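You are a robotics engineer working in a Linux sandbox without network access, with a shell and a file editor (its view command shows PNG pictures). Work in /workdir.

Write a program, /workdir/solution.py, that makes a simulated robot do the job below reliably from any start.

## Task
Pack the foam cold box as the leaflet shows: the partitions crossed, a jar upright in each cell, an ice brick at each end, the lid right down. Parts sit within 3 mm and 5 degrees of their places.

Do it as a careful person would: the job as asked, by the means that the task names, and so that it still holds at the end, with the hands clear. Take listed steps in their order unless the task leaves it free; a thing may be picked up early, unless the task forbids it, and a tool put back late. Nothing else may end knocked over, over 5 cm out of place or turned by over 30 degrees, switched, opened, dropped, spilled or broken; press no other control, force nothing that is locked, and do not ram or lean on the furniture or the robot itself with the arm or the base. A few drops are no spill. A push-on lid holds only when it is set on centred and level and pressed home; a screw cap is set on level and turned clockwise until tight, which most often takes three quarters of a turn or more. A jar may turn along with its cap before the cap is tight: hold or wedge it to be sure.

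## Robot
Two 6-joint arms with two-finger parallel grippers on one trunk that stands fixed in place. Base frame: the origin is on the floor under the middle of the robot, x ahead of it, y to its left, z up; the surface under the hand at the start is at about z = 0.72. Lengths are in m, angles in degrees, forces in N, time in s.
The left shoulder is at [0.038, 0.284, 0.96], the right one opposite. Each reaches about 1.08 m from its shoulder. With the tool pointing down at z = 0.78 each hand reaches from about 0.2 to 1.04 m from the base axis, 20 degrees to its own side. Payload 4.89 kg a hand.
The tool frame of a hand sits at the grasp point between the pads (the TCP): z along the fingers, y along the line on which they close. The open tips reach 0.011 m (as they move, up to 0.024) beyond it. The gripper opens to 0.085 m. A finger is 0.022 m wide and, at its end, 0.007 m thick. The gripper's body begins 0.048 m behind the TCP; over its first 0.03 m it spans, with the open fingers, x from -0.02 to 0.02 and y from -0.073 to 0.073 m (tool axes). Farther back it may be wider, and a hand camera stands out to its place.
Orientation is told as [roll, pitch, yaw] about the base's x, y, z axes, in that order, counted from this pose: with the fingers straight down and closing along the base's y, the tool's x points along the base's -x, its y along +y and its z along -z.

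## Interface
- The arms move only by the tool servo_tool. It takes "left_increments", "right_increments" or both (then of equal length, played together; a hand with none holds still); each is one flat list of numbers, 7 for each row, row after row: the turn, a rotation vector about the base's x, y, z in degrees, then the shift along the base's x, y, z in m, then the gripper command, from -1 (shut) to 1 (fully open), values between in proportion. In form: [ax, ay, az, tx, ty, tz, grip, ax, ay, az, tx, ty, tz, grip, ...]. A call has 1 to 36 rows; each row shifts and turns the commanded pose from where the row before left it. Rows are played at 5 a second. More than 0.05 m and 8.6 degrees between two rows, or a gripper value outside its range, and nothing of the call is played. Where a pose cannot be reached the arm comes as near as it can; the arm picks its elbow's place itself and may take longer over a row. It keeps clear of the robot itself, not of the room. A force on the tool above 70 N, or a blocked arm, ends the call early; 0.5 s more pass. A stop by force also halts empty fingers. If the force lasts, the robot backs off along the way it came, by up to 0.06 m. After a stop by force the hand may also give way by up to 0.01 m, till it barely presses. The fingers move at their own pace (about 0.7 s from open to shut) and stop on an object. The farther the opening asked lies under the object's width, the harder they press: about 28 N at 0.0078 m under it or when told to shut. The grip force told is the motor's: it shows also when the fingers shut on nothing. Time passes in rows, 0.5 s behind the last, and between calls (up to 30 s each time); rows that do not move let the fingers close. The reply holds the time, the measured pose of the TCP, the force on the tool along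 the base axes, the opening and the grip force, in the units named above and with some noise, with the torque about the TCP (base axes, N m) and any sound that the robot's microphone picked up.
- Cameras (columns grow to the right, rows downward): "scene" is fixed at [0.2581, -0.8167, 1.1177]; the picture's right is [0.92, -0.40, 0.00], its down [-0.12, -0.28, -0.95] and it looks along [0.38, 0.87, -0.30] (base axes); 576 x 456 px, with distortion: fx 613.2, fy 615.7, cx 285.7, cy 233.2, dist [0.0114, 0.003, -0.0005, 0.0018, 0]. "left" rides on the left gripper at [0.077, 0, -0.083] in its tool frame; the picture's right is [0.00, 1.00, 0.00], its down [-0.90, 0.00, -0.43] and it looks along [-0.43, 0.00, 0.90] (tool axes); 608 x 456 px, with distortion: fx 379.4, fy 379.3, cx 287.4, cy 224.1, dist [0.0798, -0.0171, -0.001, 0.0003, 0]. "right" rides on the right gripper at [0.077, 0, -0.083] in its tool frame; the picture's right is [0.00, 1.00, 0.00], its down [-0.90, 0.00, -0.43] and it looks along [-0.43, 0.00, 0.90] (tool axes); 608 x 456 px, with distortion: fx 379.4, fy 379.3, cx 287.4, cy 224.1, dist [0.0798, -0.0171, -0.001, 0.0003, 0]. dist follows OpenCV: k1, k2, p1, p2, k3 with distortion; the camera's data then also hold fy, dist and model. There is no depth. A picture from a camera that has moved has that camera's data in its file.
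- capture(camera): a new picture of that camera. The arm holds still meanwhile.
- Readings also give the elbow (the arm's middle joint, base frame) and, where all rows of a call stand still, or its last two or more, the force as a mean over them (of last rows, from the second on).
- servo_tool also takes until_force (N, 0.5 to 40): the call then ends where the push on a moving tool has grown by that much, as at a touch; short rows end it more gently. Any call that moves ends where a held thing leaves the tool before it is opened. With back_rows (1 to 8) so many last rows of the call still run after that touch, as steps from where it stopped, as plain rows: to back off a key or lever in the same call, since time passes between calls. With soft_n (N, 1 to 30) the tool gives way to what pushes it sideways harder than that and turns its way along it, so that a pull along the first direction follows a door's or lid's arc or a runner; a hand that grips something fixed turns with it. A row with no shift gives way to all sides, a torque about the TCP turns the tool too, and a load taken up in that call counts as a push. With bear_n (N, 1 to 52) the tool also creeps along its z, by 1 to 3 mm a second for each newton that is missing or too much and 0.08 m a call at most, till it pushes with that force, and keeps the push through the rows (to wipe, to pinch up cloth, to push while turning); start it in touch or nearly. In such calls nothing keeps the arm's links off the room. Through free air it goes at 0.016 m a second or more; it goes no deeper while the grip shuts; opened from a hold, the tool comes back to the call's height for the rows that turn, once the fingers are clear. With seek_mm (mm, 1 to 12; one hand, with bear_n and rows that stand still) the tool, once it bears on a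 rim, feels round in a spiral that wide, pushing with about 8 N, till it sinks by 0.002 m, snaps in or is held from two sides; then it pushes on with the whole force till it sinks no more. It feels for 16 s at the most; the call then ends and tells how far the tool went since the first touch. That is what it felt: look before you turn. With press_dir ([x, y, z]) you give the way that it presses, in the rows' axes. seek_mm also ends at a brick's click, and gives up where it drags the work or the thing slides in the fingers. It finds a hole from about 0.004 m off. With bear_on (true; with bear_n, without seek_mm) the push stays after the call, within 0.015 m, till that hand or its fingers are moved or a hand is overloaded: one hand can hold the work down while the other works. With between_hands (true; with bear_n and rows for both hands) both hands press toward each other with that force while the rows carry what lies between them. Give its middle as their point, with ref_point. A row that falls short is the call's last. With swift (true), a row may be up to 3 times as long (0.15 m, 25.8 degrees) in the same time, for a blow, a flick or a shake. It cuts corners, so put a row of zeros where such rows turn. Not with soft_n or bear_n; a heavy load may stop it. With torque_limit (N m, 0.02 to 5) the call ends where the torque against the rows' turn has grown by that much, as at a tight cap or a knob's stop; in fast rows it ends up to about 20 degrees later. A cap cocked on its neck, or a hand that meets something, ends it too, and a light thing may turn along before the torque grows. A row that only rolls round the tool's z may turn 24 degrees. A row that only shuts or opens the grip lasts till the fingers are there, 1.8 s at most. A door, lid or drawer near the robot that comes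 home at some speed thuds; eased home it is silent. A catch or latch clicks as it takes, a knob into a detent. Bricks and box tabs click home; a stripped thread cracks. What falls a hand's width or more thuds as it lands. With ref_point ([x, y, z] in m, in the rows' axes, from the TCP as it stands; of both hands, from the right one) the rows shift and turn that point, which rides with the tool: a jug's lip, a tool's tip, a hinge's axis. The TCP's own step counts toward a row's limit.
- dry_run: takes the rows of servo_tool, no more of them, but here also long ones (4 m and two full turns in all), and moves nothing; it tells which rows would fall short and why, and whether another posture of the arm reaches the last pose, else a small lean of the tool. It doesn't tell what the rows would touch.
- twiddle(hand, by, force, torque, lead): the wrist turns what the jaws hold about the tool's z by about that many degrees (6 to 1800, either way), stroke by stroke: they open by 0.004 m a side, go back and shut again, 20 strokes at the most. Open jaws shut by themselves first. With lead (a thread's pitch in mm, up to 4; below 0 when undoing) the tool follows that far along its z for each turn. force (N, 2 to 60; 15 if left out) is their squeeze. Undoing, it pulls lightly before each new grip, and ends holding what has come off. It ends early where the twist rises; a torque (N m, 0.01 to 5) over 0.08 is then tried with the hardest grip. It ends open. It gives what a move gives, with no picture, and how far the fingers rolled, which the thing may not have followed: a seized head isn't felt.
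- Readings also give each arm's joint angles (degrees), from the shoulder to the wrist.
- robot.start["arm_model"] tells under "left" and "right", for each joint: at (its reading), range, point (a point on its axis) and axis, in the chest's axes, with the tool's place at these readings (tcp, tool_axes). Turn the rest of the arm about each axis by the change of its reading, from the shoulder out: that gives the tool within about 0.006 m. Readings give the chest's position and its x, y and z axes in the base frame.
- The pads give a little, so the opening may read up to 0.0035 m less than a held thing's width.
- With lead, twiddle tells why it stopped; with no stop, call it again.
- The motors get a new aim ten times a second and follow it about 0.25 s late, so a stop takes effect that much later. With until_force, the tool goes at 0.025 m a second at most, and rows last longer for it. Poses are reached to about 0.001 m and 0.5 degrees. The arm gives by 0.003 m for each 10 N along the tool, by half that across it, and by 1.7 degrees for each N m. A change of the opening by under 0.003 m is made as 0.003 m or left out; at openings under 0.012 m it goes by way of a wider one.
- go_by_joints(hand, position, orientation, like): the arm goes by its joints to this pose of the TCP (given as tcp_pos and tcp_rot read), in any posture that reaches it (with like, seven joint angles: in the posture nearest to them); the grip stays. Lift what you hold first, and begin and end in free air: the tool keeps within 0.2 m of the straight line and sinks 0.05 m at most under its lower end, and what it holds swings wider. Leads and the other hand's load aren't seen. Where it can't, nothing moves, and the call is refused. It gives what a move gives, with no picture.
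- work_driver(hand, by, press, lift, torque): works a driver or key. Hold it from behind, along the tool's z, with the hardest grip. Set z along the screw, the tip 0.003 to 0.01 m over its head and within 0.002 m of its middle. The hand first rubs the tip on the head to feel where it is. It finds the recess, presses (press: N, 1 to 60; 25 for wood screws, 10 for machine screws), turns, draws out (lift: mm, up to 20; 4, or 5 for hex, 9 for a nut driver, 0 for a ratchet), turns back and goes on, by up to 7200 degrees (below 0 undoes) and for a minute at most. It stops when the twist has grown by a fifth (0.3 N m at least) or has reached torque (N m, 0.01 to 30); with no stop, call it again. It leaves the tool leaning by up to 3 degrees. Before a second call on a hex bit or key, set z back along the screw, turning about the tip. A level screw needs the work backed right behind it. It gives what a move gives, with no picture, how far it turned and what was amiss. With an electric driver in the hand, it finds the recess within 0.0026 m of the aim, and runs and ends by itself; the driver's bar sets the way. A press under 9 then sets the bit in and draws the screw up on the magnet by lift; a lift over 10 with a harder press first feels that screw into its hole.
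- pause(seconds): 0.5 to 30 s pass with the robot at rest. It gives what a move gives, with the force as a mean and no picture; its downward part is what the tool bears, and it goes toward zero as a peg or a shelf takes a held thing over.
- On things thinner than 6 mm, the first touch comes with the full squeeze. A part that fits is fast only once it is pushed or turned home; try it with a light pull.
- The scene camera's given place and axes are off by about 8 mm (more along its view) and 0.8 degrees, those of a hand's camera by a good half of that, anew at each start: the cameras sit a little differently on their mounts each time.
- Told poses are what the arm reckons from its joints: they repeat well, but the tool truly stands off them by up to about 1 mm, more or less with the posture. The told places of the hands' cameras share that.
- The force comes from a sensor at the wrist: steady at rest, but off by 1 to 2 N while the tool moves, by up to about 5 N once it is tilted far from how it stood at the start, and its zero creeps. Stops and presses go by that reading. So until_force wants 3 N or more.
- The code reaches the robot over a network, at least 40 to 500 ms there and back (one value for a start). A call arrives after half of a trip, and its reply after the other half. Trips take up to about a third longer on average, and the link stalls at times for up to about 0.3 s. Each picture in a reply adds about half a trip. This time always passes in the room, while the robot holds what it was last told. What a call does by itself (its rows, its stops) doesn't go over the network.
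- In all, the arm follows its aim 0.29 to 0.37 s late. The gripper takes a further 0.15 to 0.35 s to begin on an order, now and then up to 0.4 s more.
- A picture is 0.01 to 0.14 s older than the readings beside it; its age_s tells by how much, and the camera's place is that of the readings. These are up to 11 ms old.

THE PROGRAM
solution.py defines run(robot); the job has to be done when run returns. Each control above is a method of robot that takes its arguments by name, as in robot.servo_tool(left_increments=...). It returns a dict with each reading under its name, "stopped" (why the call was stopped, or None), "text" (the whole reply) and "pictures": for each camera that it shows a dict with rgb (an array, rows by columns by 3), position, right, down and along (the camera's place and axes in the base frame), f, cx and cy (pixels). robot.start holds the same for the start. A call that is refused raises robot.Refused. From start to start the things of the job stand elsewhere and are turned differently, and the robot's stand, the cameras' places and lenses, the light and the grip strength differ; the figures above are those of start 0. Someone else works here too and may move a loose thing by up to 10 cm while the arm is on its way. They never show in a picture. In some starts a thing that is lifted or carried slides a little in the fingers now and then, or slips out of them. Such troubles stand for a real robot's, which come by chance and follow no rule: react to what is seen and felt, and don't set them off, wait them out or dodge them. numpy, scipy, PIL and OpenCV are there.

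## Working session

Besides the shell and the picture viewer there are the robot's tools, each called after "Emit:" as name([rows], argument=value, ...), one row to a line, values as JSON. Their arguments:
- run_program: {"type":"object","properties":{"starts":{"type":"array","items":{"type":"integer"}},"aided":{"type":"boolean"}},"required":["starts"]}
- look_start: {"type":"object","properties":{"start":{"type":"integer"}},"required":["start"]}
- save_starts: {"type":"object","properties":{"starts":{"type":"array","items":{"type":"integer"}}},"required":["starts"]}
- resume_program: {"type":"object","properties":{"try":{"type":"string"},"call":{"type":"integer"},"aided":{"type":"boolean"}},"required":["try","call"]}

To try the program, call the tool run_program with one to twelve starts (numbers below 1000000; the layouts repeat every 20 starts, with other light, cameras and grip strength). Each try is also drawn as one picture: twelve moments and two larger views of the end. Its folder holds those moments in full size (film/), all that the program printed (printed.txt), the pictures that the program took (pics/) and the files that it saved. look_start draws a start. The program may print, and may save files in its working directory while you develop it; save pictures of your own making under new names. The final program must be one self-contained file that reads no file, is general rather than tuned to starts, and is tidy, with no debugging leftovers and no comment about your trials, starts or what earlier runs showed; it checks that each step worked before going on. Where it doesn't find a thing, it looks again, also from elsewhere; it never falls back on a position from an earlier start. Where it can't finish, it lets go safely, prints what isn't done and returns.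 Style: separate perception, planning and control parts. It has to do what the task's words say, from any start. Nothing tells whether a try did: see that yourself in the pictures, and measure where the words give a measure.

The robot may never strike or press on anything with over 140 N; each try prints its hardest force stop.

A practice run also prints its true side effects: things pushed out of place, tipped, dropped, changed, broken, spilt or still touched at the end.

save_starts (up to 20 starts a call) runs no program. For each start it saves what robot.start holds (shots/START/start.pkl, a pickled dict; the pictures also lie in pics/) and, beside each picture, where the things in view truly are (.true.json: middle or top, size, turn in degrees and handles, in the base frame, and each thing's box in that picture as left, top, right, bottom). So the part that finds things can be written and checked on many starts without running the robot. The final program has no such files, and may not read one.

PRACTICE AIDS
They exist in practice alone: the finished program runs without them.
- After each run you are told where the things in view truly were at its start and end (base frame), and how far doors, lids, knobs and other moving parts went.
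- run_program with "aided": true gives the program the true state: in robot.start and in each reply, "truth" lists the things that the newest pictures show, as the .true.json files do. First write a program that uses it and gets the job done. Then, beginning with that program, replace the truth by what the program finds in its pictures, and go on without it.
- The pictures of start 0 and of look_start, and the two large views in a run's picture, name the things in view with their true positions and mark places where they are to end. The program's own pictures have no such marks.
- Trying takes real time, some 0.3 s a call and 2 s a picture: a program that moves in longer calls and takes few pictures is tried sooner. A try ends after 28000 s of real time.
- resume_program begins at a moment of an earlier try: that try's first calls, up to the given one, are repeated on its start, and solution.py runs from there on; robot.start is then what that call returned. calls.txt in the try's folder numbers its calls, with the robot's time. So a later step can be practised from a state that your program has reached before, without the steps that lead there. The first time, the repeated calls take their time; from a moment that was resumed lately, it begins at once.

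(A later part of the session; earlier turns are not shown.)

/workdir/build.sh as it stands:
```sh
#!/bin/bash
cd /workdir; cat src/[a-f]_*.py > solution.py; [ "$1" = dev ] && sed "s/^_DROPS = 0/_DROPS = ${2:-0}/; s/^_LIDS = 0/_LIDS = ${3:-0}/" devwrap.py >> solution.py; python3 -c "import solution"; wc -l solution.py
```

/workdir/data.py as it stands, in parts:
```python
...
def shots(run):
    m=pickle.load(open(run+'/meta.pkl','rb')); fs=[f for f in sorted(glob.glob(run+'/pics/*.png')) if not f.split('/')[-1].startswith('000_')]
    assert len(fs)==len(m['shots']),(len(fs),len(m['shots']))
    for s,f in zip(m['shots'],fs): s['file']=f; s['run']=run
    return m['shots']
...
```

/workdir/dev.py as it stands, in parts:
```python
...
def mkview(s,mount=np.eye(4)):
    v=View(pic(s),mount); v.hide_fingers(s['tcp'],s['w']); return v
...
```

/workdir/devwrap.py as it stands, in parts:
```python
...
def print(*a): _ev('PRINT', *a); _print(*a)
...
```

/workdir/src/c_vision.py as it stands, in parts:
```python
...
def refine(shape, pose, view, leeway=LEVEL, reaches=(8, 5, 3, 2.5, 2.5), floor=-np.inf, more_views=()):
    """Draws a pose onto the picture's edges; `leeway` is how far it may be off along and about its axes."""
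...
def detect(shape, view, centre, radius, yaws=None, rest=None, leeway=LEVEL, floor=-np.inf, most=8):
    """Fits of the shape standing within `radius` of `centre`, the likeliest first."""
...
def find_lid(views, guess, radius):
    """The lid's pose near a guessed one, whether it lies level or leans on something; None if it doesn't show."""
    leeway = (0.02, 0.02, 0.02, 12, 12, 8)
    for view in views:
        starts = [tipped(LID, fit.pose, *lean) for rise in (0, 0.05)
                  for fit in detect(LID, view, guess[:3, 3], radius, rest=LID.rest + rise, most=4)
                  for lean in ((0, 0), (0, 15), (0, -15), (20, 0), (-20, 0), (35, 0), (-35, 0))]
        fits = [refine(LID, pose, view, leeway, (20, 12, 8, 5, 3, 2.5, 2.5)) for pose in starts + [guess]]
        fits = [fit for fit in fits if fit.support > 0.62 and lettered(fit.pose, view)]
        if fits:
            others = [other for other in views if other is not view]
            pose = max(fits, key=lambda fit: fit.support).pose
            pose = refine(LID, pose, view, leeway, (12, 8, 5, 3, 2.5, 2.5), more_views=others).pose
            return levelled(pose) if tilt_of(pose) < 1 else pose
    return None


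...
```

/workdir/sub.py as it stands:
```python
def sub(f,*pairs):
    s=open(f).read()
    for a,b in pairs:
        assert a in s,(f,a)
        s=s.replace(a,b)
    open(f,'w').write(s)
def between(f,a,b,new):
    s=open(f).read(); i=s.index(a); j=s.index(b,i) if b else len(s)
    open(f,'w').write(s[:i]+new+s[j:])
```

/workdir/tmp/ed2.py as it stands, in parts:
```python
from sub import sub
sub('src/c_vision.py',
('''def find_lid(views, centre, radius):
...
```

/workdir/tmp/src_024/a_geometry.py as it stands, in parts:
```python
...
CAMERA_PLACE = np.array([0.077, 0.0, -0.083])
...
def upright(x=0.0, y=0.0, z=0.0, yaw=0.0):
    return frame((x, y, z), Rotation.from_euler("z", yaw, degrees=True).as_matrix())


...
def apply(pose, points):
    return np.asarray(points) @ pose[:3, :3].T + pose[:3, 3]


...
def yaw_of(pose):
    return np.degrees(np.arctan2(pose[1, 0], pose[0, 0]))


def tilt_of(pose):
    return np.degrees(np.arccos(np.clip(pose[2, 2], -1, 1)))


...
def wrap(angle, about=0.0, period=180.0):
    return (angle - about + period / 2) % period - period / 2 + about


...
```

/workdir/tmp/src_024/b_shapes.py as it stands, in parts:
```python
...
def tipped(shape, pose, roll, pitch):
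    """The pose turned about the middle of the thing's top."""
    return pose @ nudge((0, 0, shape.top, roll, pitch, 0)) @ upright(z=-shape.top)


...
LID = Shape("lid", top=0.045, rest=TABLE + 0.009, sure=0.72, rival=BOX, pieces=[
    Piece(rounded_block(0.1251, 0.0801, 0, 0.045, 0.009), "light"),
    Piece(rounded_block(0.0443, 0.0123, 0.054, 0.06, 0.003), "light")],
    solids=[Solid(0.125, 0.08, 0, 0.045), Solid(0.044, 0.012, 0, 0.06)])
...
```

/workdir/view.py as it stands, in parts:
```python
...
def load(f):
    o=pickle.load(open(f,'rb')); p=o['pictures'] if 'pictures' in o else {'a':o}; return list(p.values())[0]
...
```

```bash
cd /workdir && cat > tmp/ed3.py <<'EOF'
from sub import sub
sub('src/c_vision.py',
('''    leeway = (0.02, 0.02, 0.02, 12, 12, 8)
    for view in views:
        starts = [tipped(LID, fit.pose, *lean) for rise in (0, 0.05)
                  for fit in detect(LID, view, guess[:3, 3], radius, rest=LID.rest + rise, most=4)
                  for lean in ((0, 0), (0, 15), (0, -15), (20, 0), (-20, 0), (35, 0), (-35, 0))]
        fits = [refine(LID, pose, view, leeway, (20, 12, 8, 5, 3, 2.5, 2.5)) for pose in starts + [guess]]
''', '''    def starts(view):
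        yield guess
        for roll, rise in ((0, 0), (0, 0.05), (-28, 0.035), (28, 0.035)):
            lean = tipped(LID, np.eye(4), roll, 0)
            leaning = replace(LID, pieces=[replace(piece, points=apply(lean, piece.points)) for piece in LID.pieces])
            for fit in detect(leaning, view, guess[:3, 3], radius, rest=LID.rest + rise, most=3):
                yield from (tipped(LID, fit.pose @ lean, 0, pitch) for pitch in (0, 15, -15))

    leeway = (0.02, 0.02, 0.02, 12, 12, 8)
    for view in views:
        fits = [refine(LID, pose, view, leeway, (20, 12, 8, 5, 3, 2.5, 2.5)) for pose in starts(view)]
'''))
EOF
PYTHONPATH=. python3 tmp/ed3.py && cat > t35.py <<'EOF'
from dev import *
import sys,multiprocessing as mp
def aim(s,d):
    return apply(s['tcp'],CAMERA_PLACE+d*np.array([-np.sin(np.radians(18)),0,np.cos(np.radians(18))]))
def job(a):
    run,k,n,old=a
    S=shots(run)[k-n+1:k+1]; V=[mkview(s,s['mount']) for s in S]; T=[t for t in S[0]['truth'] if t['name']=='foam lid']
    t0=time.time(); p=find_lid(V,upright(*aim(S[0],.42 if n==1 else .32))@upright(z=.2),.28 if n==1 else .16)
    h='%s %d n%d old=%s tilt %s | '%(run[5:],k,n,old,T and T[0]['tilt'])
    if p is None: return h+'none'
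    if not T or np.linalg.norm(apply(p,(0,0,.03))-T[0]['centre'])>.02: return h+'FALSE %s %.0f'%(p[:3,3].round(3),tilt_of(p))
    t=T[0]; return h+'err %s yaw %.1f tilt %.1f %.1fs'%(((apply(p,(0,0,.03))-t['centre'])*1000).round(1),wrap(yaw_of(p)-t['yaw']),tilt_of(p),time.time()-t0)
if __name__=='__main__':
    A=[]
    for r in sorted(glob.glob('runs/024_*')):
        m=pickle.load(open(r+'/meta.pkl','rb'))
        for c,k,t in m['ev']:
            if t.startswith('lid clear_box'):
                w=t.split(); A.append((r,k,int(w[2]),w[3]!='False'))
    print(len(A)); A=A[::2]
    with mp.Pool(2) as P:
        for r in P.imap(job,A): print(r,flush=True)
EOF
OMP_NUM_THREADS=1 timeout 570 python3 t35.py
```

```text
209
024_start17 85 n1 old=False tilt 28 | none
024_start17 87 n1 old=False tilt 28 | none
024_start17 89 n1 old=False tilt 28 | err [-0.4  0.1 -0.3] yaw -0.2 tilt 28.1 13.3s
024_start17 91 n1 old=False tilt 28 | err [-0.6  0.3 -0.6] yaw -0.5 tilt 27.9 12.7s
024_start17 93 n1 old=True tilt 28 | err [-0.4 -0.   0.1] yaw -0.2 tilt 27.8 14.0s
024_start17 101 n2 old=True tilt 0 | err [0.2 0.6 0.1] yaw 0.1 tilt 0.0 13.4s
024_start17 116 n2 old=True tilt 0 | err [-0.1  0.6  0.3] yaw 0.2 tilt 0.0 19.2s
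024_start17 124 n1 old=True tilt 30 | err [  9.1 -12.4  -4.1] yaw -0.2 tilt 27.4 14.5s
024_start42 79 n1 old=True tilt 17 | err [ 0.9 -0.3 -3.3] yaw 0.7 tilt 15.4 17.0s
024_start42 87 n2 old=True tilt 0 | err [-0.4 -0.   0.1] yaw 0.4 tilt 0.0 8.1s
024_start42 96 n2 old=True tilt 13 | err [-0.1 -0.8  0.2] yaw 0.3 tilt 12.1 7.7s
024_start42 105 n1 old=False tilt 5 | none
024_start42 107 n1 old=True tilt 5 | err [  7.7   2.7 -10.4] yaw -1.7 tilt 12.8 13.4s
024_start42 115 n2 old=True tilt 0 | err [ 0.1 -0.6  0.1] yaw 0.4 tilt 0.0 7.5s
024_start45 94 n1 old=False tilt 34 | err [1.  0.4 1.2] yaw 0.5 tilt 34.3 18.7s
024_start45 96 n1 old=False tilt 34 | none
024_start45 98 n1 old=False tilt 34 | err [ 0.9 -0.6  2.4] yaw -0.3 tilt 34.7 16.9s
024_start45 100 n1 old=False tilt 34 | none
024_start45 103 n2 old=False tilt 34 | err [ 0.9 -0.4  0.2] yaw -0.0 tilt 34.3 7.7s
024_start45 106 n2 old=False tilt 34 | err [ 0.8 -0.3  0.2] yaw 0.0 tilt 34.3 6.2s
024_start45 108 n1 old=False tilt 34 | none
024_start45 110 n1 old=False tilt 34 | none
024_start45 124 n1 old=False tilt 34 | err [1.  0.4 1.4] yaw 0.5 tilt 34.2 13.3s
024_start45 126 n1 old=False tilt 34 | none
024_start45 128 n1 old=False tilt 34 | err [ 0.7 -0.5  2.2] yaw -0.2 tilt 34.9 15.2s
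024_start45 130 n1 old=False tilt 34 | none
024_start45 133 n2 old=False tilt 34 | err [ 0.8 -0.3  0.3] yaw -0.0 tilt 34.3 6.7s
024_start45 136 n2 old=False tilt 34 | err [ 0.9 -0.2 -0.2] yaw -0.0 tilt 34.4 7.9s
024_start45 138 n1 old=False tilt 34 | none
024_start45 140 n1 old=False tilt 34 | none
024_start46 93 n1 old=False tilt 20 | none
024_start46 96 n2 old=True tilt 20 | err [ 0.2  0.2 -0.4] yaw 0.5 tilt 20.0 7.2s
024_start46 100 n2 old=True tilt 18 | err [-0.1  0.1  0.5] yaw 0.2 tilt 18.0 15.1s
024_start46 104 n2 old=True tilt 18 | err [ 0.3 -0.3 -0.1] yaw -0.2 tilt 17.9 5.6s
024_start46 108 n2 old=True tilt 17 | err [ 0.4 -0.  -0.4] yaw 0.7 tilt 16.9 6.4s
024_start46 112 n2 old=True tilt 17 | err [ 0.1  0.4 -0.2] yaw -0.3 tilt 17.0 6.3s
024_start46 115 n1 old=False tilt 19 | none
024_start46 118 n2 old=True tilt 19 | err [0.  0.8 0.6] yaw 0.5 tilt 18.8 6.5s
024_start48 92 n2 old=True tilt 6 | err [-0.1  0.8  1.1] yaw -0.3 tilt 6.0 6.0s
024_start48 101 n2 old=True tilt 13 | err [-0.5  0.6  0.3] yaw -0.1 tilt 12.5 6.4s
024_start48 111 n2 old=True tilt 6 | err [ 0.2 -0.1  1.1] yaw 0.1 tilt 6.0 6.3s
024_start53 95 n1 old=True tilt 19 | err [-4.3  0.5  6. ] yaw 0.5 tilt 19.3 12.4s
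024_start53 104 n2 old=True tilt 0 | err [-0.4 -0.1  0.2] yaw -0.4 tilt 0.0 5.7s
024_start53 116 n2 old=True tilt 0 | err [-0.2 -0.1  0. ] yaw -0.4 tilt 0.0 6.1s
024_start53 129 n1 old=False tilt 3 | none
024_start53 131 n1 old=False tilt 3 | none
024_start53 133 n1 old=False tilt 3 | none
024_start53 136 n2 old=True tilt 3 | err [ 0.2 -0.8 -0.6] yaw 0.4 tilt 3.2 6.7s
024_start53 146 n2 old=True tilt 0 | err [-0.  -0.5  0.1] yaw 0.2 tilt 0.0 8.3s
024_start53 156 n2 old=True tilt 0 | err [-0.  -0.5 -0.1] yaw 0.2 tilt 0.0 6.7s
024_start55 94 n1 old=True tilt 20 | err [ 2.1 -2.1 -8. ] yaw 0.8 tilt 17.3 14.0s
024_start55 103 n2 old=True tilt 0 | err [0.5 0.5 0.1] yaw -0.2 tilt 0.0 5.4s
024_start55 114 n2 old=True tilt 0 | err [0.5 0.4 0.1] yaw -0.2 tilt 0.0 7.9s
024_start55 124 n2 old=True tilt 0 | err [ 0.4 -1.   0.1] yaw -0.3 tilt 0.0 5.8s
024_start55 132 n1 old=False tilt 20 | err [-6.6  0.2 13.4] yaw 0.3 tilt 21.7 16.6s
024_start55 134 n1 old=False tilt 20 | none
024_start55 136 n1 old=True tilt 20 | err [-2.5 -0.1  2.1] yaw -0.0 tilt 19.5 16.9s
024_start55 146 n1 old=True tilt 20 | err [  2.1  -4.  -10.6] yaw 0.3 tilt 16.7 19.2s
024_start55 155 n2 old=True tilt 0 | err [ 0.2 -0.5  0.1] yaw -0.1 tilt 0.0 6.6s
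024_start55 166 n2 old=True tilt 0 | err [ 0.  -0.4  0.2] yaw -0.1 tilt 0.0 8.9s
024_start56 114 n1 old=True tilt 23 | err [-2.8  1.3  3.5] yaw 0.4 tilt 22.4 16.9s
024_start56 120 n2 old=False tilt 22 | none
024_start56 123 n2 old=True tilt 22 | err [-1.1 -1.2  0.1] yaw 0.1 tilt 21.7 16.1s
024_start56 134 n1 old=False tilt 6 | none
024_start56 136 n1 old=False tilt 6 | none
024_start56 138 n1 old=True tilt 6 | err [-0.  -0.1 -0.3] yaw -0.0 tilt 5.9 17.7s
024_start56 147 n2 old=True tilt 0 | err [-0.2 -0.9  0.3] yaw 0.2 tilt 0.0 7.7s
024_start56 158 n2 old=True tilt 0 | err [-0.4 -1.1  0.3] yaw 0.2 tilt 0.0 6.8s
024_start56 168 n1 old=True tilt 8 | FALSE [0.726 0.032 0.768] 4
024_start56 172 n2 old=True tilt 8 | err [-0.2 -0.9  0.6] yaw 0.4 tilt 7.9 9.9s
024_start56 179 n2 old=True tilt 0 | err [-0.3 -0.4  0.8] yaw 0.2 tilt 0.0 8.8s
024_start56 194 n2 old=True tilt 0 | err [-0.5 -0.4  0.3] yaw 0.0 tilt 0.0 7.5s
024_start57 85 n2 old=True tilt 9 | err [0.9 0.3 0.2] yaw -0.8 tilt 9.0 6.7s
024_start57 103 n2 old=True tilt 4 | err [0.3 0.1 0.2] yaw -0.7 tilt 3.8 17.5s
024_start61 76 n2 old=False tilt 6 | none
024_start61 78 n1 old=False tilt 6 | none
024_start61 80 n1 old=True tilt 6 | err [ 0.9 -0.1 -1.3] yaw 0.5 tilt 5.4 13.0s
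024_start61 89 n2 old=True tilt 0 | err [ 0.1  1.1 -0.2] yaw 0.5 tilt 0.0 5.7s
024_start61 101 n2 old=True tilt 0 | err [ 0.   1.1 -0. ] yaw 0.4 tilt 0.0 6.0s
024_start61 112 n2 old=True tilt 0 | err [-0.1  1.1 -0.2] yaw 0.4 tilt 0.0 6.0s
024_start61 126 n2 old=True tilt 0 | err [-0.   0.3  0.6] yaw 0.4 tilt 0.0 5.9s
024_start61 140 n2 old=False tilt 8 | none
024_start61 142 n1 old=False tilt 8 | none
024_start61 144 n1 old=True tilt 8 | err [ 3.  -4.1 -5.1] yaw 2.8 tilt 3.5 24.7s
024_start61 153 n2 old=True tilt 0 | err [-0.1  0.8 -0.2] yaw 0.3 tilt 0.0 4.9s
024_start61 164 n2 old=True tilt 0 | err [-0.   0.7  0.2] yaw 0.3 tilt 0.0 9.3s
024_start61 181 n2 old=True tilt 0 | err [-0.   0.7 -0. ] yaw -0.4 tilt 0.0 7.9s
024_start70 117 n1 old=False tilt 3 | none
024_start70 119 n1 old=False tilt 3 | none
024_start70 121 n1 old=True tilt 3 | err [ 0.4 -0.5 -1. ] yaw -0.3 tilt 3.0 14.8s
024_start70 130 n2 old=True tilt 0 | err [ 0.3 -0.7 -0.2] yaw 0.5 tilt 0.0 6.9s
024_start70 142 n2 old=True tilt 0 | err [-0.  -0.9 -0.4] yaw 0.6 tilt 0.0 6.2s
024_start70 153 n2 old=True tilt 0 | err [ 0.1 -0.6 -0.2] yaw 0.6 tilt 0.0 7.4s
024_start70 165 n1 old=False tilt 17 | none
024_start70 168 n2 old=True tilt 17 | err [-0.  -0.5 -0.3] yaw 0.5 tilt 16.5 6.4s
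```

```bash
cd /workdir && ./build.sh dev 1 2
```

```text
1891 solution.py
```

Emit:
run_program(starts=[45,46,56,61,87,57,58,59,60,62,63,64], aided=true)

```text
start 45: the program ran to its end; ended at 910 s after 406 calls; force stops 0; side effects: none; picture: runs/025_start45/film.png
truly, at the start (base frame, m): foam cold box middle [0.74, 0.009, 0.755], turned -122.0 degrees; short partition middle [0.639, 0.331, 0.754], turned -87.0 degrees; long partition middle [0.691, 0.333, 0.754], turned -87.0 degrees; crab roe jar middle [0.697, -0.215, 0.76], turned -87.0 degrees; crab roe jar middle [0.701, -0.299, 0.76], turned -87.0 degrees; crab roe jar middle [0.615, -0.219, 0.76], turned -87.0 degrees; crab roe jar middle [0.619, -0.303, 0.76], turned -87.0 degrees; blue ice brick middle [0.807, -0.212, 0.759], turned -87.0 degrees; blue ice brick middle [0.811, -0.291, 0.759], turned -87.0 degrees; foam lid middle [0.8, 0.374, 0.759], turned -95.0 degrees; new waybill label middle [0.695, -0.565, 0.795], turned -90.0 degrees; red tape gun middle [0.753, -0.436, 0.749], turned 2.0 degrees; jar tray middle [0.724, -0.256, 0.727], turned -87.0 degrees; label feeder middle [0.721, -0.565, 0.757], turned -90.0 degrees
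truly, at the end (base frame, m): foam cold box middle [0.74, 0.01, 0.755], turned -123.0 degrees; foam lid middle [0.741, 0.01, 0.812], turned -123.0 degrees; new waybill label middle [0.695, -0.565, 0.795], turned -90.0 degrees; label feeder middle [0.721, -0.565, 0.757], turned -90.0 degrees; red tape gun middle [0.753, -0.436, 0.749], turned 2.0 degrees
Setback: the jar slipped out of the fingers.
Setback: the lid slipped out of the fingers.
Setback: the lid slipped out of the fingers.
Done: the box is packed and the lid is right down.

start 46: the program ran to its end; ended at 726 s after 249 calls; force stops 0; side effects: cold jar4 broken; picture: runs/025_start46/film.png
truly, at the start (base frame, m): foam cold box middle [0.7, 0.101, 0.755], turned -90.0 degrees; short partition middle [0.552, 0.43, 0.754], turned -88.0 degrees; long partition middle [0.604, 0.431, 0.754], turned -88.0 degrees; crab roe jar middle [0.696, -0.115, 0.76], turned -89.0 degrees; crab roe jar middle [0.698, -0.199, 0.76], turned -89.0 degrees; crab roe jar middle [0.614, -0.117, 0.76], turned -89.0 degrees; crab roe jar middle [0.616, -0.201, 0.76], turned -89.0 degrees; blue ice brick middle [0.806, -0.114, 0.759], turned -89.0 degrees; blue ice brick middle [0.808, -0.194, 0.759], turned -89.0 degrees; foam lid middle [0.73, 0.435, 0.759], turned -88.0 degrees; jar tray middle [0.722, -0.156, 0.727], turned -89.0 degrees; red tape gun middle [0.703, -0.336, 0.749], turned 2.0 degrees; new waybill label middle [0.645, -0.465, 0.795], turned -90.0 degrees; partition rack middle [0.672, 0.434, 0.732], turned -88.0 degrees; label feeder middle [0.671, -0.465, 0.757], turned -90.0 degrees
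truly, at the end (base frame, m): foam cold box middle [0.7, 0.102, 0.755], turned -90.0 degrees; short partition middle [0.701, 0.101, 0.759], turned 180.0 degrees; long partition middle [0.7, 0.101, 0.759], turned -90.0 degrees; crab roe jar middle [0.732, 0.067, 0.77], turned -89.0 degrees; crab roe jar middle [0.671, 0.137, 0.77], turned -88.0 degrees; crab roe jar middle [0.732, 0.136, 0.77], turned -88.0 degrees; crab roe jar middle [-3.144, -7.985, -59.968], turned -149.0 degrees; blue ice brick middle [0.806, -0.114, 0.759], turned -89.0 degrees; blue ice brick middle [0.808, -0.194, 0.759], turned -89.0 degrees; foam lid middle [0.73, 0.435, 0.759], turned -88.0 degrees; new waybill label middle [0.645, -0.465, 0.795], turned -90.0 degrees; label feeder middle [0.671, -0.465, 0.757], turned -90.0 degrees; partition rack middle [0.672, 0.434, 0.732], turned -88.0 degrees; red tape gun middle [0.703, -0.336, 0.749], turned 2.0 degrees
Setback: the jar slipped out of the fingers.
Setback: no jar is to be seen within reach.
Setback: no jar is to be seen within reach.
Not in place: jar, ice brick, ice brick, lid.

start 56: the program ran to its end; ended at 1571 s after 709 calls; force stops 0; side effects: none; picture: runs/025_start56/film.png
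truly, at the start (base frame, m): foam cold box middle [0.718, -0.042, 0.755], turned -90.0 degrees; short partition middle [0.567, 0.307, 0.754], turned -98.0 degrees; long partition middle [0.619, 0.3, 0.754], turned -98.0 degrees; crab roe jar middle [0.665, -0.26, 0.76], turned -93.0 degrees; crab roe jar middle [0.66, -0.344, 0.76], turned -93.0 degrees; crab roe jar middle [0.583, -0.256, 0.76], turned -93.0 degrees; crab roe jar middle [0.578, -0.34, 0.76], turned -93.0 degrees; blue ice brick middle [0.774, -0.268, 0.759], turned -93.0 degrees; blue ice brick middle [0.77, -0.348, 0.759], turned -93.0 degrees; foam lid middle [0.741, 0.315, 0.759], turned -89.0 degrees; new waybill label middle [0.645, -0.615, 0.795], turned -90.0 degrees; red tape gun middle [0.704, -0.486, 0.749], turned 2.0 degrees; label feeder middle [0.671, -0.615, 0.757], turned -90.0 degrees; jar tray middle [0.687, -0.304, 0.727], turned -93.0 degrees; partition rack middle [0.686, 0.29, 0.732], turned -98.0 degrees
truly, at the end (base frame, m): foam cold box middle [0.707, -0.048, 0.755], turned -85.0 degrees; foam lid middle [0.706, -0.048, 0.812], turned -85.0 degrees; new waybill label middle [0.645, -0.615, 0.795], turned -90.0 degrees; red tape gun middle [0.704, -0.486, 0.749], turned 2.0 degrees; label feeder middle [0.671, -0.615, 0.757], turned -90.0 degrees; jar tray middle [0.687, -0.304, 0.727], turned -93.0 degrees; partition rack middle [0.686, 0.29, 0.732], turned -98.0 degrees
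Setback: the jar slipped out of the fingers.
Setback: the lid slipped out of the fingers.
Setback: the lid slipped out of the fingers.
Setback: the lid is not right down.
Done: the box is packed and the lid is right down.

start 61: the program ran to its end; ended at 1027 s after 493 calls; force stops 0; side effects: none; picture: runs/025_start61/film.png
truly, at the start (base frame, m): foam cold box middle [0.7, -0.04, 0.755], turned -90.0 degrees; short partition middle [0.586, 0.291, 0.754], turned -89.0 degrees; long partition middle [0.638, 0.292, 0.754], turned -89.0 degrees; crab roe jar middle [0.659, -0.249, 0.76], turned -96.0 degrees; crab roe jar middle [0.65, -0.332, 0.76], turned -96.0 degrees; crab roe jar middle [0.578, -0.24, 0.76], turned -96.0 degrees; crab roe jar middle [0.569, -0.323, 0.76], turned -96.0 degrees; blue ice brick middle [0.769, -0.263, 0.759], turned -96.0 degrees; blue ice brick middle [0.76, -0.342, 0.759], turned -96.0 degrees; foam lid middle [0.764, 0.295, 0.759], turned -89.0 degrees; partition rack middle [0.706, 0.294, 0.732], turned -89.0 degrees; jar tray middle [0.68, -0.293, 0.727], turned -96.0 degrees; red tape gun middle [0.703, -0.486, 0.749], turned 2.0 degrees; new waybill label middle [0.645, -0.615, 0.795], turned -90.0 degrees; label feeder middle [0.671, -0.615, 0.757], turned -90.0 degrees
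truly, at the end (base frame, m): foam cold box middle [0.703, -0.031, 0.755], turned -92.0 degrees; foam lid middle [0.72, -0.032, 0.816], turned -93.0 degrees; new waybill label middle [0.645, -0.615, 0.795], turned -90.0 degrees; red tape gun middle [0.703, -0.486, 0.749], turned 2.0 degrees; label feeder middle [0.671, -0.615, 0.757], turned -90.0 degrees; jar tray middle [0.68, -0.293, 0.727], turned -96.0 degrees; partition rack middle [0.706, 0.294, 0.732], turned -89.0 degrees
Setback: the jar slipped out of the fingers.
Setback: the jar slipped out of the fingers.
Setback: the lid slipped out of the fingers.
Setback: the lid slipped out of the fingers.
Setback: the lid slipped out of the fingers.
Done: the box is packed and the lid is right down.

start 87: the program ran to its end; ended at 701 s after 321 calls; force stops 0; side effects: none; picture: runs/025_start87/film.png
truly, at the start (base frame, m): foam cold box middle [0.72, 0.003, 0.755], turned -81.0 degrees; short partition middle [0.622, 0.342, 0.754], turned -92.0 degrees; long partition middle [0.674, 0.34, 0.754], turned -92.0 degrees; crab roe jar middle [0.732, -0.215, 0.76], turned -90.0 degrees; crab roe jar middle [0.731, -0.299, 0.76], turned -90.0 degrees; crab roe jar middle [0.65, -0.215, 0.76], turned -90.0 degrees; crab roe jar middle [0.649, -0.299, 0.76], turned -90.0 degrees; blue ice brick middle [0.842, -0.218, 0.759], turned -90.0 degrees; blue ice brick middle [0.841, -0.298, 0.759], turned -90.0 degrees; foam lid middle [0.8, 0.336, 0.759], turned -92.0 degrees; jar tray middle [0.756, -0.257, 0.727], turned -90.0 degrees; new waybill label middle [0.695, -0.565, 0.795], turned -90.0 degrees; red tape gun middle [0.754, -0.436, 0.749], turned 2.0 degrees; label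 feeder middle [0.721, -0.565, 0.757], turned -90.0 degrees; partition rack middle [0.742, 0.338, 0.732], turned -92.0 degrees
truly, at the end (base frame, m): foam cold box middle [0.722, 0.003, 0.755], turned -81.0 degrees; short partition middle [0.722, 0.002, 0.759], turned -171.0 degrees; long partition middle [0.722, 0.003, 0.759], turned -81.0 degrees; crab roe jar middle [0.698, -0.037, 0.77], turned -81.0 degrees; crab roe jar middle [0.687, 0.032, 0.77], turned -84.0 degrees; crab roe jar middle [0.758, -0.027, 0.77], turned -81.0 degrees; crab roe jar middle [0.747, 0.042, 0.77], turned -81.0 degrees; blue ice brick middle [0.842, -0.219, 0.759], turned -91.0 degrees; blue ice brick middle [0.834, -0.246, 0.759], turned -91.0 degrees; foam lid middle [0.801, 0.336, 0.759], turned -92.0 degrees; new waybill label middle [0.695, -0.565, 0.795], turned -90.0 degrees; label feeder middle [0.721, -0.565, 0.757], turned -90.0 degrees; partition rack middle [0.743, 0.338, 0.732], turned -92.0 degrees; red tape gun middle [0.754, -0.436, 0.749], turned 2.0 degrees
Setback: the ice brick slipped out of the fingers.
Setback: the fingers met something on the way to the ice brick.
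Setback: the fingers met something on the way to the fallen ice brick.
Setback: the fingers met something on the way to the ice brick.
Setback: the fingers met something on the way to the fallen ice brick.
Setback: the fingers met something on the way to the fallen ice brick.
Setback: the fingers met something on the way to the fallen ice brick.
Setback: the fingers met something on the way to the fallen ice brick.
Setback: the fingers met something on the way to the fallen ice brick.
Setback: the fingers met something on the way to the fallen ice brick.
Not in place: ice brick, ice brick, lid.

start 57: the program ran to its end; ended at 934 s after 441 calls; force stops 0; side effects: none; picture: runs/025_start57/film.png
truly, at the start (base frame, m): foam cold box middle [0.7, -0.04, 0.755], turned -90.0 degrees; short partition middle [0.584, 0.302, 0.754], turned -97.0 degrees; long partition middle [0.636, 0.296, 0.754], turned -97.0 degrees; crab roe jar middle [0.658, -0.246, 0.76], turned -96.0 degrees; crab roe jar middle [0.649, -0.329, 0.76], turned -96.0 degrees; crab roe jar middle [0.577, -0.237, 0.76], turned -96.0 degrees; crab roe jar middle [0.568, -0.321, 0.76], turned -96.0 degrees; blue ice brick middle [0.767, -0.26, 0.759], turned -96.0 degrees; blue ice brick middle [0.759, -0.339, 0.759], turned -96.0 degrees; foam lid middle [0.796, 0.313, 0.759], turned -10.0 degrees; jar tray middle [0.679, -0.29, 0.727], turned -96.0 degrees; red tape gun middle [0.704, -0.486, 0.749], turned 2.0 degrees; new waybill label middle [0.645, -0.615, 0.795], turned -90.0 degrees; label feeder middle [0.671, -0.615, 0.757], turned -90.0 degrees; partition rack middle [0.703, 0.287, 0.732], turned -97.0 degrees
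truly, at the end (base frame, m): foam cold box middle [0.702, -0.041, 0.755], turned -90.0 degrees; foam lid middle [0.703, -0.041, 0.812], turned -90.0 degrees; new waybill label middle [0.645, -0.615, 0.795], turned -90.0 degrees; red tape gun middle [0.704, -0.486, 0.749], turned 2.0 degrees; label feeder middle [0.671, -0.615, 0.757], turned -90.0 degrees; jar tray middle [0.679, -0.29, 0.727], turned -96.0 degrees; partition rack middle [0.703, 0.284, 0.732], turned -97.0 degrees
Setback: the ice brick slipped out of the fingers.
Setback: the ice brick slipped out of the fingers.
Setback: the lid slipped out of the fingers.
Setback: the lid slipped out of the fingers.
Done: the box is packed and the lid is right down.

start 58: the program ran to its end; ended at 1964 s after 943 calls; force stops 0; side effects: none; picture: runs/025_start58/film.png
truly, at the start (base frame, m): foam cold box middle [0.738, 0.055, 0.755], turned -109.0 degrees; short partition middle [0.615, 0.394, 0.754], turned -92.0 degrees; long partition middle [0.667, 0.392, 0.754], turned -92.0 degrees; crab roe jar middle [0.709, -0.163, 0.76], turned -93.0 degrees; crab roe jar middle [0.705, -0.247, 0.76], turned -93.0 degrees; crab roe jar middle [0.627, -0.159, 0.76], turned -93.0 degrees; crab roe jar middle [0.623, -0.243, 0.76], turned -93.0 degrees; blue ice brick middle [0.819, -0.171, 0.759], turned -93.0 degrees; blue ice brick middle [0.814, -0.251, 0.759], turned -93.0 degrees; foam lid middle [0.793, 0.387, 0.759], turned -92.0 degrees; new waybill label middle [0.695, -0.515, 0.795], turned -90.0 degrees; red tape gun middle [0.753, -0.386, 0.749], turned 2.0 degrees; partition rack middle [0.735, 0.389, 0.732], turned -92.0 degrees; label feeder middle [0.721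, -0.515, 0.757], turned -90.0 degrees; jar tray middle [0.732, -0.207, 0.727], turned -93.0 degrees
truly, at the end (base frame, m): foam cold box middle [0.725, 0.059, 0.755], turned -110.0 degrees; foam lid middle [0.725, 0.059, 0.812], turned -110.0 degrees; new waybill label middle [0.695, -0.515, 0.795], turned -90.0 degrees; label feeder middle [0.721, -0.515, 0.757], turned -90.0 degrees; partition rack middle [0.735, 0.389, 0.732], turned -92.0 degrees; red tape gun middle [0.753, -0.386, 0.749], turned 2.0 degrees
Setback: the jar slipped out of the fingers.
Setback: the lid slipped out of the fingers.
Setback: the lid slipped out of the fingers.
Setback: the lid is not right down.
Setback: the lid is not right down.
Done: the box is packed and the lid is right down.

start 59: the program ran to its end; ended at 1214 s after 515 calls; force stops 0; side effects: none; picture: runs/025_start59/film.png
truly, at the start (base frame, m): foam cold box middle [0.686, -0.044, 0.755], turned -111.0 degrees; short partition middle [0.582, 0.309, 0.754], turned -99.0 degrees; long partition middle [0.633, 0.302, 0.754], turned -99.0 degrees; crab roe jar middle [0.674, -0.26, 0.76], turned -93.0 degrees; crab roe jar middle [0.67, -0.344, 0.76], turned -93.0 degrees; crab roe jar middle [0.592, -0.256, 0.76], turned -93.0 degrees; crab roe jar middle [0.588, -0.34, 0.76], turned -93.0 degrees; blue ice brick middle [0.784, -0.268, 0.759], turned -93.0 degrees; blue ice brick middle [0.78, -0.348, 0.759], turned -93.0 degrees; foam lid middle [0.757, 0.283, 0.759], turned -99.0 degrees; red tape gun middle [0.704, -0.486, 0.749], turned 2.0 degrees; new waybill label middle [0.645, -0.615, 0.795], turned -90.0 degrees; jar tray middle [0.697, -0.304, 0.727], turned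 -93.0 degrees; label feeder middle [0.671, -0.615, 0.757], turned -90.0 degrees; partition rack middle [0.7, 0.291, 0.732], turned -99.0 degrees
truly, at the end (base frame, m): foam cold box middle [0.691, -0.048, 0.755], turned -114.0 degrees; foam lid middle [0.692, -0.048, 0.812], turned -114.0 degrees; new waybill label middle [0.645, -0.615, 0.795], turned -90.0 degrees; red tape gun middle [0.704, -0.486, 0.749], turned 2.0 degrees; label feeder middle [0.671, -0.615, 0.757], turned -90.0 degrees; jar tray middle [0.697, -0.304, 0.727], turned -93.0 degrees; partition rack middle [0.699, 0.292, 0.732], turned -99.0 degrees
Setback: the jar slipped out of the fingers.
Setback: the lid slipped out of the fingers.
Setback: the lid slipped out of the fingers.
Done: the box is packed and the lid is right down.

start 60: the program ran to its end; ended at 2565 s after 935 calls; force stops 0; side effects: none; picture: runs/025_start60/film.png
truly, at the start (base frame, m): foam cold box middle [0.659, -0.045, 0.755], turned -90.0 degrees; short partition middle [0.528, 0.301, 0.754], turned -93.0 degrees; long partition middle [0.58, 0.298, 0.754], turned -93.0 degrees; crab roe jar middle [0.607, -0.247, 0.76], turned -85.0 degrees; crab roe jar middle [0.614, -0.331, 0.76], turned -85.0 degrees; crab roe jar middle [0.525, -0.254, 0.76], turned -85.0 degrees; crab roe jar middle [0.532, -0.338, 0.76], turned -85.0 degrees; blue ice brick middle [0.717, -0.24, 0.759], turned -85.0 degrees; blue ice brick middle [0.723, -0.32, 0.759], turned -85.0 degrees; foam lid middle [0.706, 0.29, 0.759], turned -93.0 degrees; red tape gun middle [0.654, -0.486, 0.749], turned 2.0 degrees; new waybill label middle [0.595, -0.615, 0.795], turned -90.0 degrees; jar tray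 middle [0.635, -0.287, 0.727], turned -85.0 degrees; label feeder middle [0.621, -0.615, 0.757], turned -90.0 degrees; partition rack middle [0.648, 0.293, 0.732], turned -93.0 degrees; cold box leaflet middle [0.932, -0.067, 0.853], turned -91.0 degrees
truly, at the end (base frame, m): foam cold box middle [0.655, -0.05, 0.755], turned -85.0 degrees; foam lid middle [0.655, -0.051, 0.812], turned -85.0 degrees; new waybill label middle [0.595, -0.615, 0.795], turned -90.0 degrees; red tape gun middle [0.654, -0.486, 0.749], turned 2.0 degrees; label feeder middle [0.621, -0.615, 0.757], turned -90.0 degrees; jar tray middle [0.635, -0.287, 0.727], turned -85.0 degrees; partition rack middle [0.647, 0.293, 0.732], turned -93.0 degrees
Setback: the lid slipped out of the fingers.
Setback: the lid slipped out of the fingers.
Setback: the lid is not right down.
Setback: the lid is not right down.
Setback: the lid is not right down.
Done: the box is packed and the lid is right down.

start 62: the program ran to its end; ended at 1065 s after 450 calls; force stops 0; side effects: none; picture: runs/025_start62/film.png
truly, at the start (base frame, m): foam cold box middle [0.742, -0.091, 0.755], turned -91.0 degrees; short partition middle [0.629, 0.254, 0.754], turned -91.0 degrees; long partition middle [0.681, 0.253, 0.754], turned -91.0 degrees; crab roe jar middle [0.724, -0.301, 0.76], turned -84.0 degrees; crab roe jar middle [0.733, -0.385, 0.76], turned -84.0 degrees; crab roe jar middle [0.643, -0.31, 0.76], turned -84.0 degrees; crab roe jar middle [0.652, -0.393, 0.76], turned -84.0 degrees; blue ice brick middle [0.834, -0.292, 0.759], turned -84.0 degrees; blue ice brick middle [0.842, -0.371, 0.759], turned -84.0 degrees; foam lid middle [0.807, 0.251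, 0.759], turned -91.0 degrees; new waybill label middle [0.695, -0.665, 0.795], turned -90.0 degrees; red tape gun middle [0.753, -0.536, 0.749], turned 2.0 degrees; jar tray middle [0.754, -0.34, 0.727], turned -84.0 degrees; label feeder middle [0.721, -0.665, 0.757], turned -90.0 degrees; partition rack middle [0.749, 0.252, 0.732], turned -91.0 degrees
truly, at the end (base frame, m): foam cold box middle [0.739, -0.091, 0.755], turned -90.0 degrees; foam lid middle [0.738, -0.091, 0.812], turned -90.0 degrees; new waybill label middle [0.695, -0.665, 0.795], turned -90.0 degrees
Setback: the jar slipped out of the fingers.
Setback: the lid slipped out of the fingers.
Setback: the lid slipped out of the fingers.
Setback: the lid is no longer where it was.
Done: the box is packed and the lid is right down.

start 63: the program ran to its end; ended at 1508 s after 623 calls; force stops 0; side effects: none; picture: runs/025_start63/film.png
truly, at the start (base frame, m): foam cold box middle [0.75, 0.06, 0.755], turned -90.0 degrees; short partition middle [0.627, 0.384, 0.754], turned -91.0 degrees; long partition middle [0.679, 0.383, 0.754], turned -91.0 degrees; crab roe jar middle [0.702, -0.145, 0.76], turned -94.0 degrees; crab roe jar middle [0.696, -0.228, 0.76], turned -94.0 degrees; crab roe jar middle [0.62, -0.139, 0.76], turned -94.0 degrees; crab roe jar middle [0.614, -0.223, 0.76], turned -94.0 degrees; blue ice brick middle [0.811, -0.154, 0.759], turned -94.0 degrees; blue ice brick middle [0.806, -0.234, 0.759], turned -94.0 degrees; foam lid middle [0.841, 0.386, 0.759], turned 164.0 degrees; red tape gun middle [0.753, -0.386, 0.749], turned 2.0 degrees; new waybill label middle [0.695, -0.515, 0.795], turned -90.0 degrees; jar tray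 middle [0.724, -0.188, 0.727], turned -94.0 degrees; label feeder middle [0.721, -0.515, 0.757], turned -90.0 degrees; partition rack middle [0.747, 0.382, 0.732], turned -91.0 degrees
truly, at the end (base frame, m): foam cold box middle [0.752, 0.058, 0.755], turned -88.0 degrees; foam lid middle [0.753, 0.057, 0.812], turned 92.0 degrees; new waybill label middle [0.695, -0.515, 0.795], turned -90.0 degrees; label feeder middle [0.721, -0.515, 0.757], turned -90.0 degrees; partition rack middle [0.747, 0.382, 0.732], turned -91.0 degrees; red tape gun middle [0.753, -0.386, 0.749], turned 2.0 degrees
Setback: the ice brick slipped out of the fingers.
Setback: the lid slipped out of the fingers.
Setback: the lid slipped out of the fingers.
Setback: the lid is not right down.
Done: the box is packed and the lid is right down.

start 64: the program ran to its end; ended at 1590 s after 764 calls; force stops 0; side effects: none; picture: runs/025_start64/film.png
truly, at the start (base frame, m): foam cold box middle [0.757, 0.059, 0.755], turned -83.0 degrees; short partition middle [0.607, 0.386, 0.754], turned -90.0 degrees; long partition middle [0.659, 0.387, 0.754], turned -90.0 degrees; crab roe jar middle [0.712, -0.159, 0.76], turned -83.0 degrees; crab roe jar middle [0.722, -0.243, 0.76], turned -83.0 degrees; crab roe jar middle [0.631, -0.169, 0.76], turned -83.0 degrees; crab roe jar middle [0.64, -0.252, 0.76], turned -83.0 degrees; blue ice brick middle [0.822, -0.149, 0.759], turned -83.0 degrees; blue ice brick middle [0.831, -0.228, 0.759], turned -83.0 degrees; foam lid middle [0.821, 0.423, 0.759], turned -37.0 degrees; new waybill label middle [0.695, -0.515, 0.795], turned -90.0 degrees; red tape gun middle [0.753, -0.386, 0.749], turned 2.0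 degrees; label feeder middle [0.721, -0.515, 0.757], turned -90.0 degrees; jar tray middle [0.742, -0.198, 0.727], turned -83.0 degrees; partition rack middle [0.727, 0.387, 0.732], turned -90.0 degrees
truly, at the end (base frame, m): foam cold box middle [0.763, 0.059, 0.755], turned -83.0 degrees; foam lid middle [0.763, 0.058, 0.812], turned -83.0 degrees; new waybill label middle [0.695, -0.515, 0.795], turned -90.0 degrees; label feeder middle [0.721, -0.515, 0.757], turned -90.0 degrees; partition rack middle [0.732, 0.39, 0.732], turned -89.0 degrees; red tape gun middle [0.753, -0.386, 0.749], turned 2.0 degrees
Setback: the ice brick slipped out of the fingers.
Setback: the lid slipped out of the fingers.
Setback: the lid slipped out of the fingers.
Setback: the lid is not right down.
Setback: the lid is not right down.
Done: the box is packed and the lid is right down.
```

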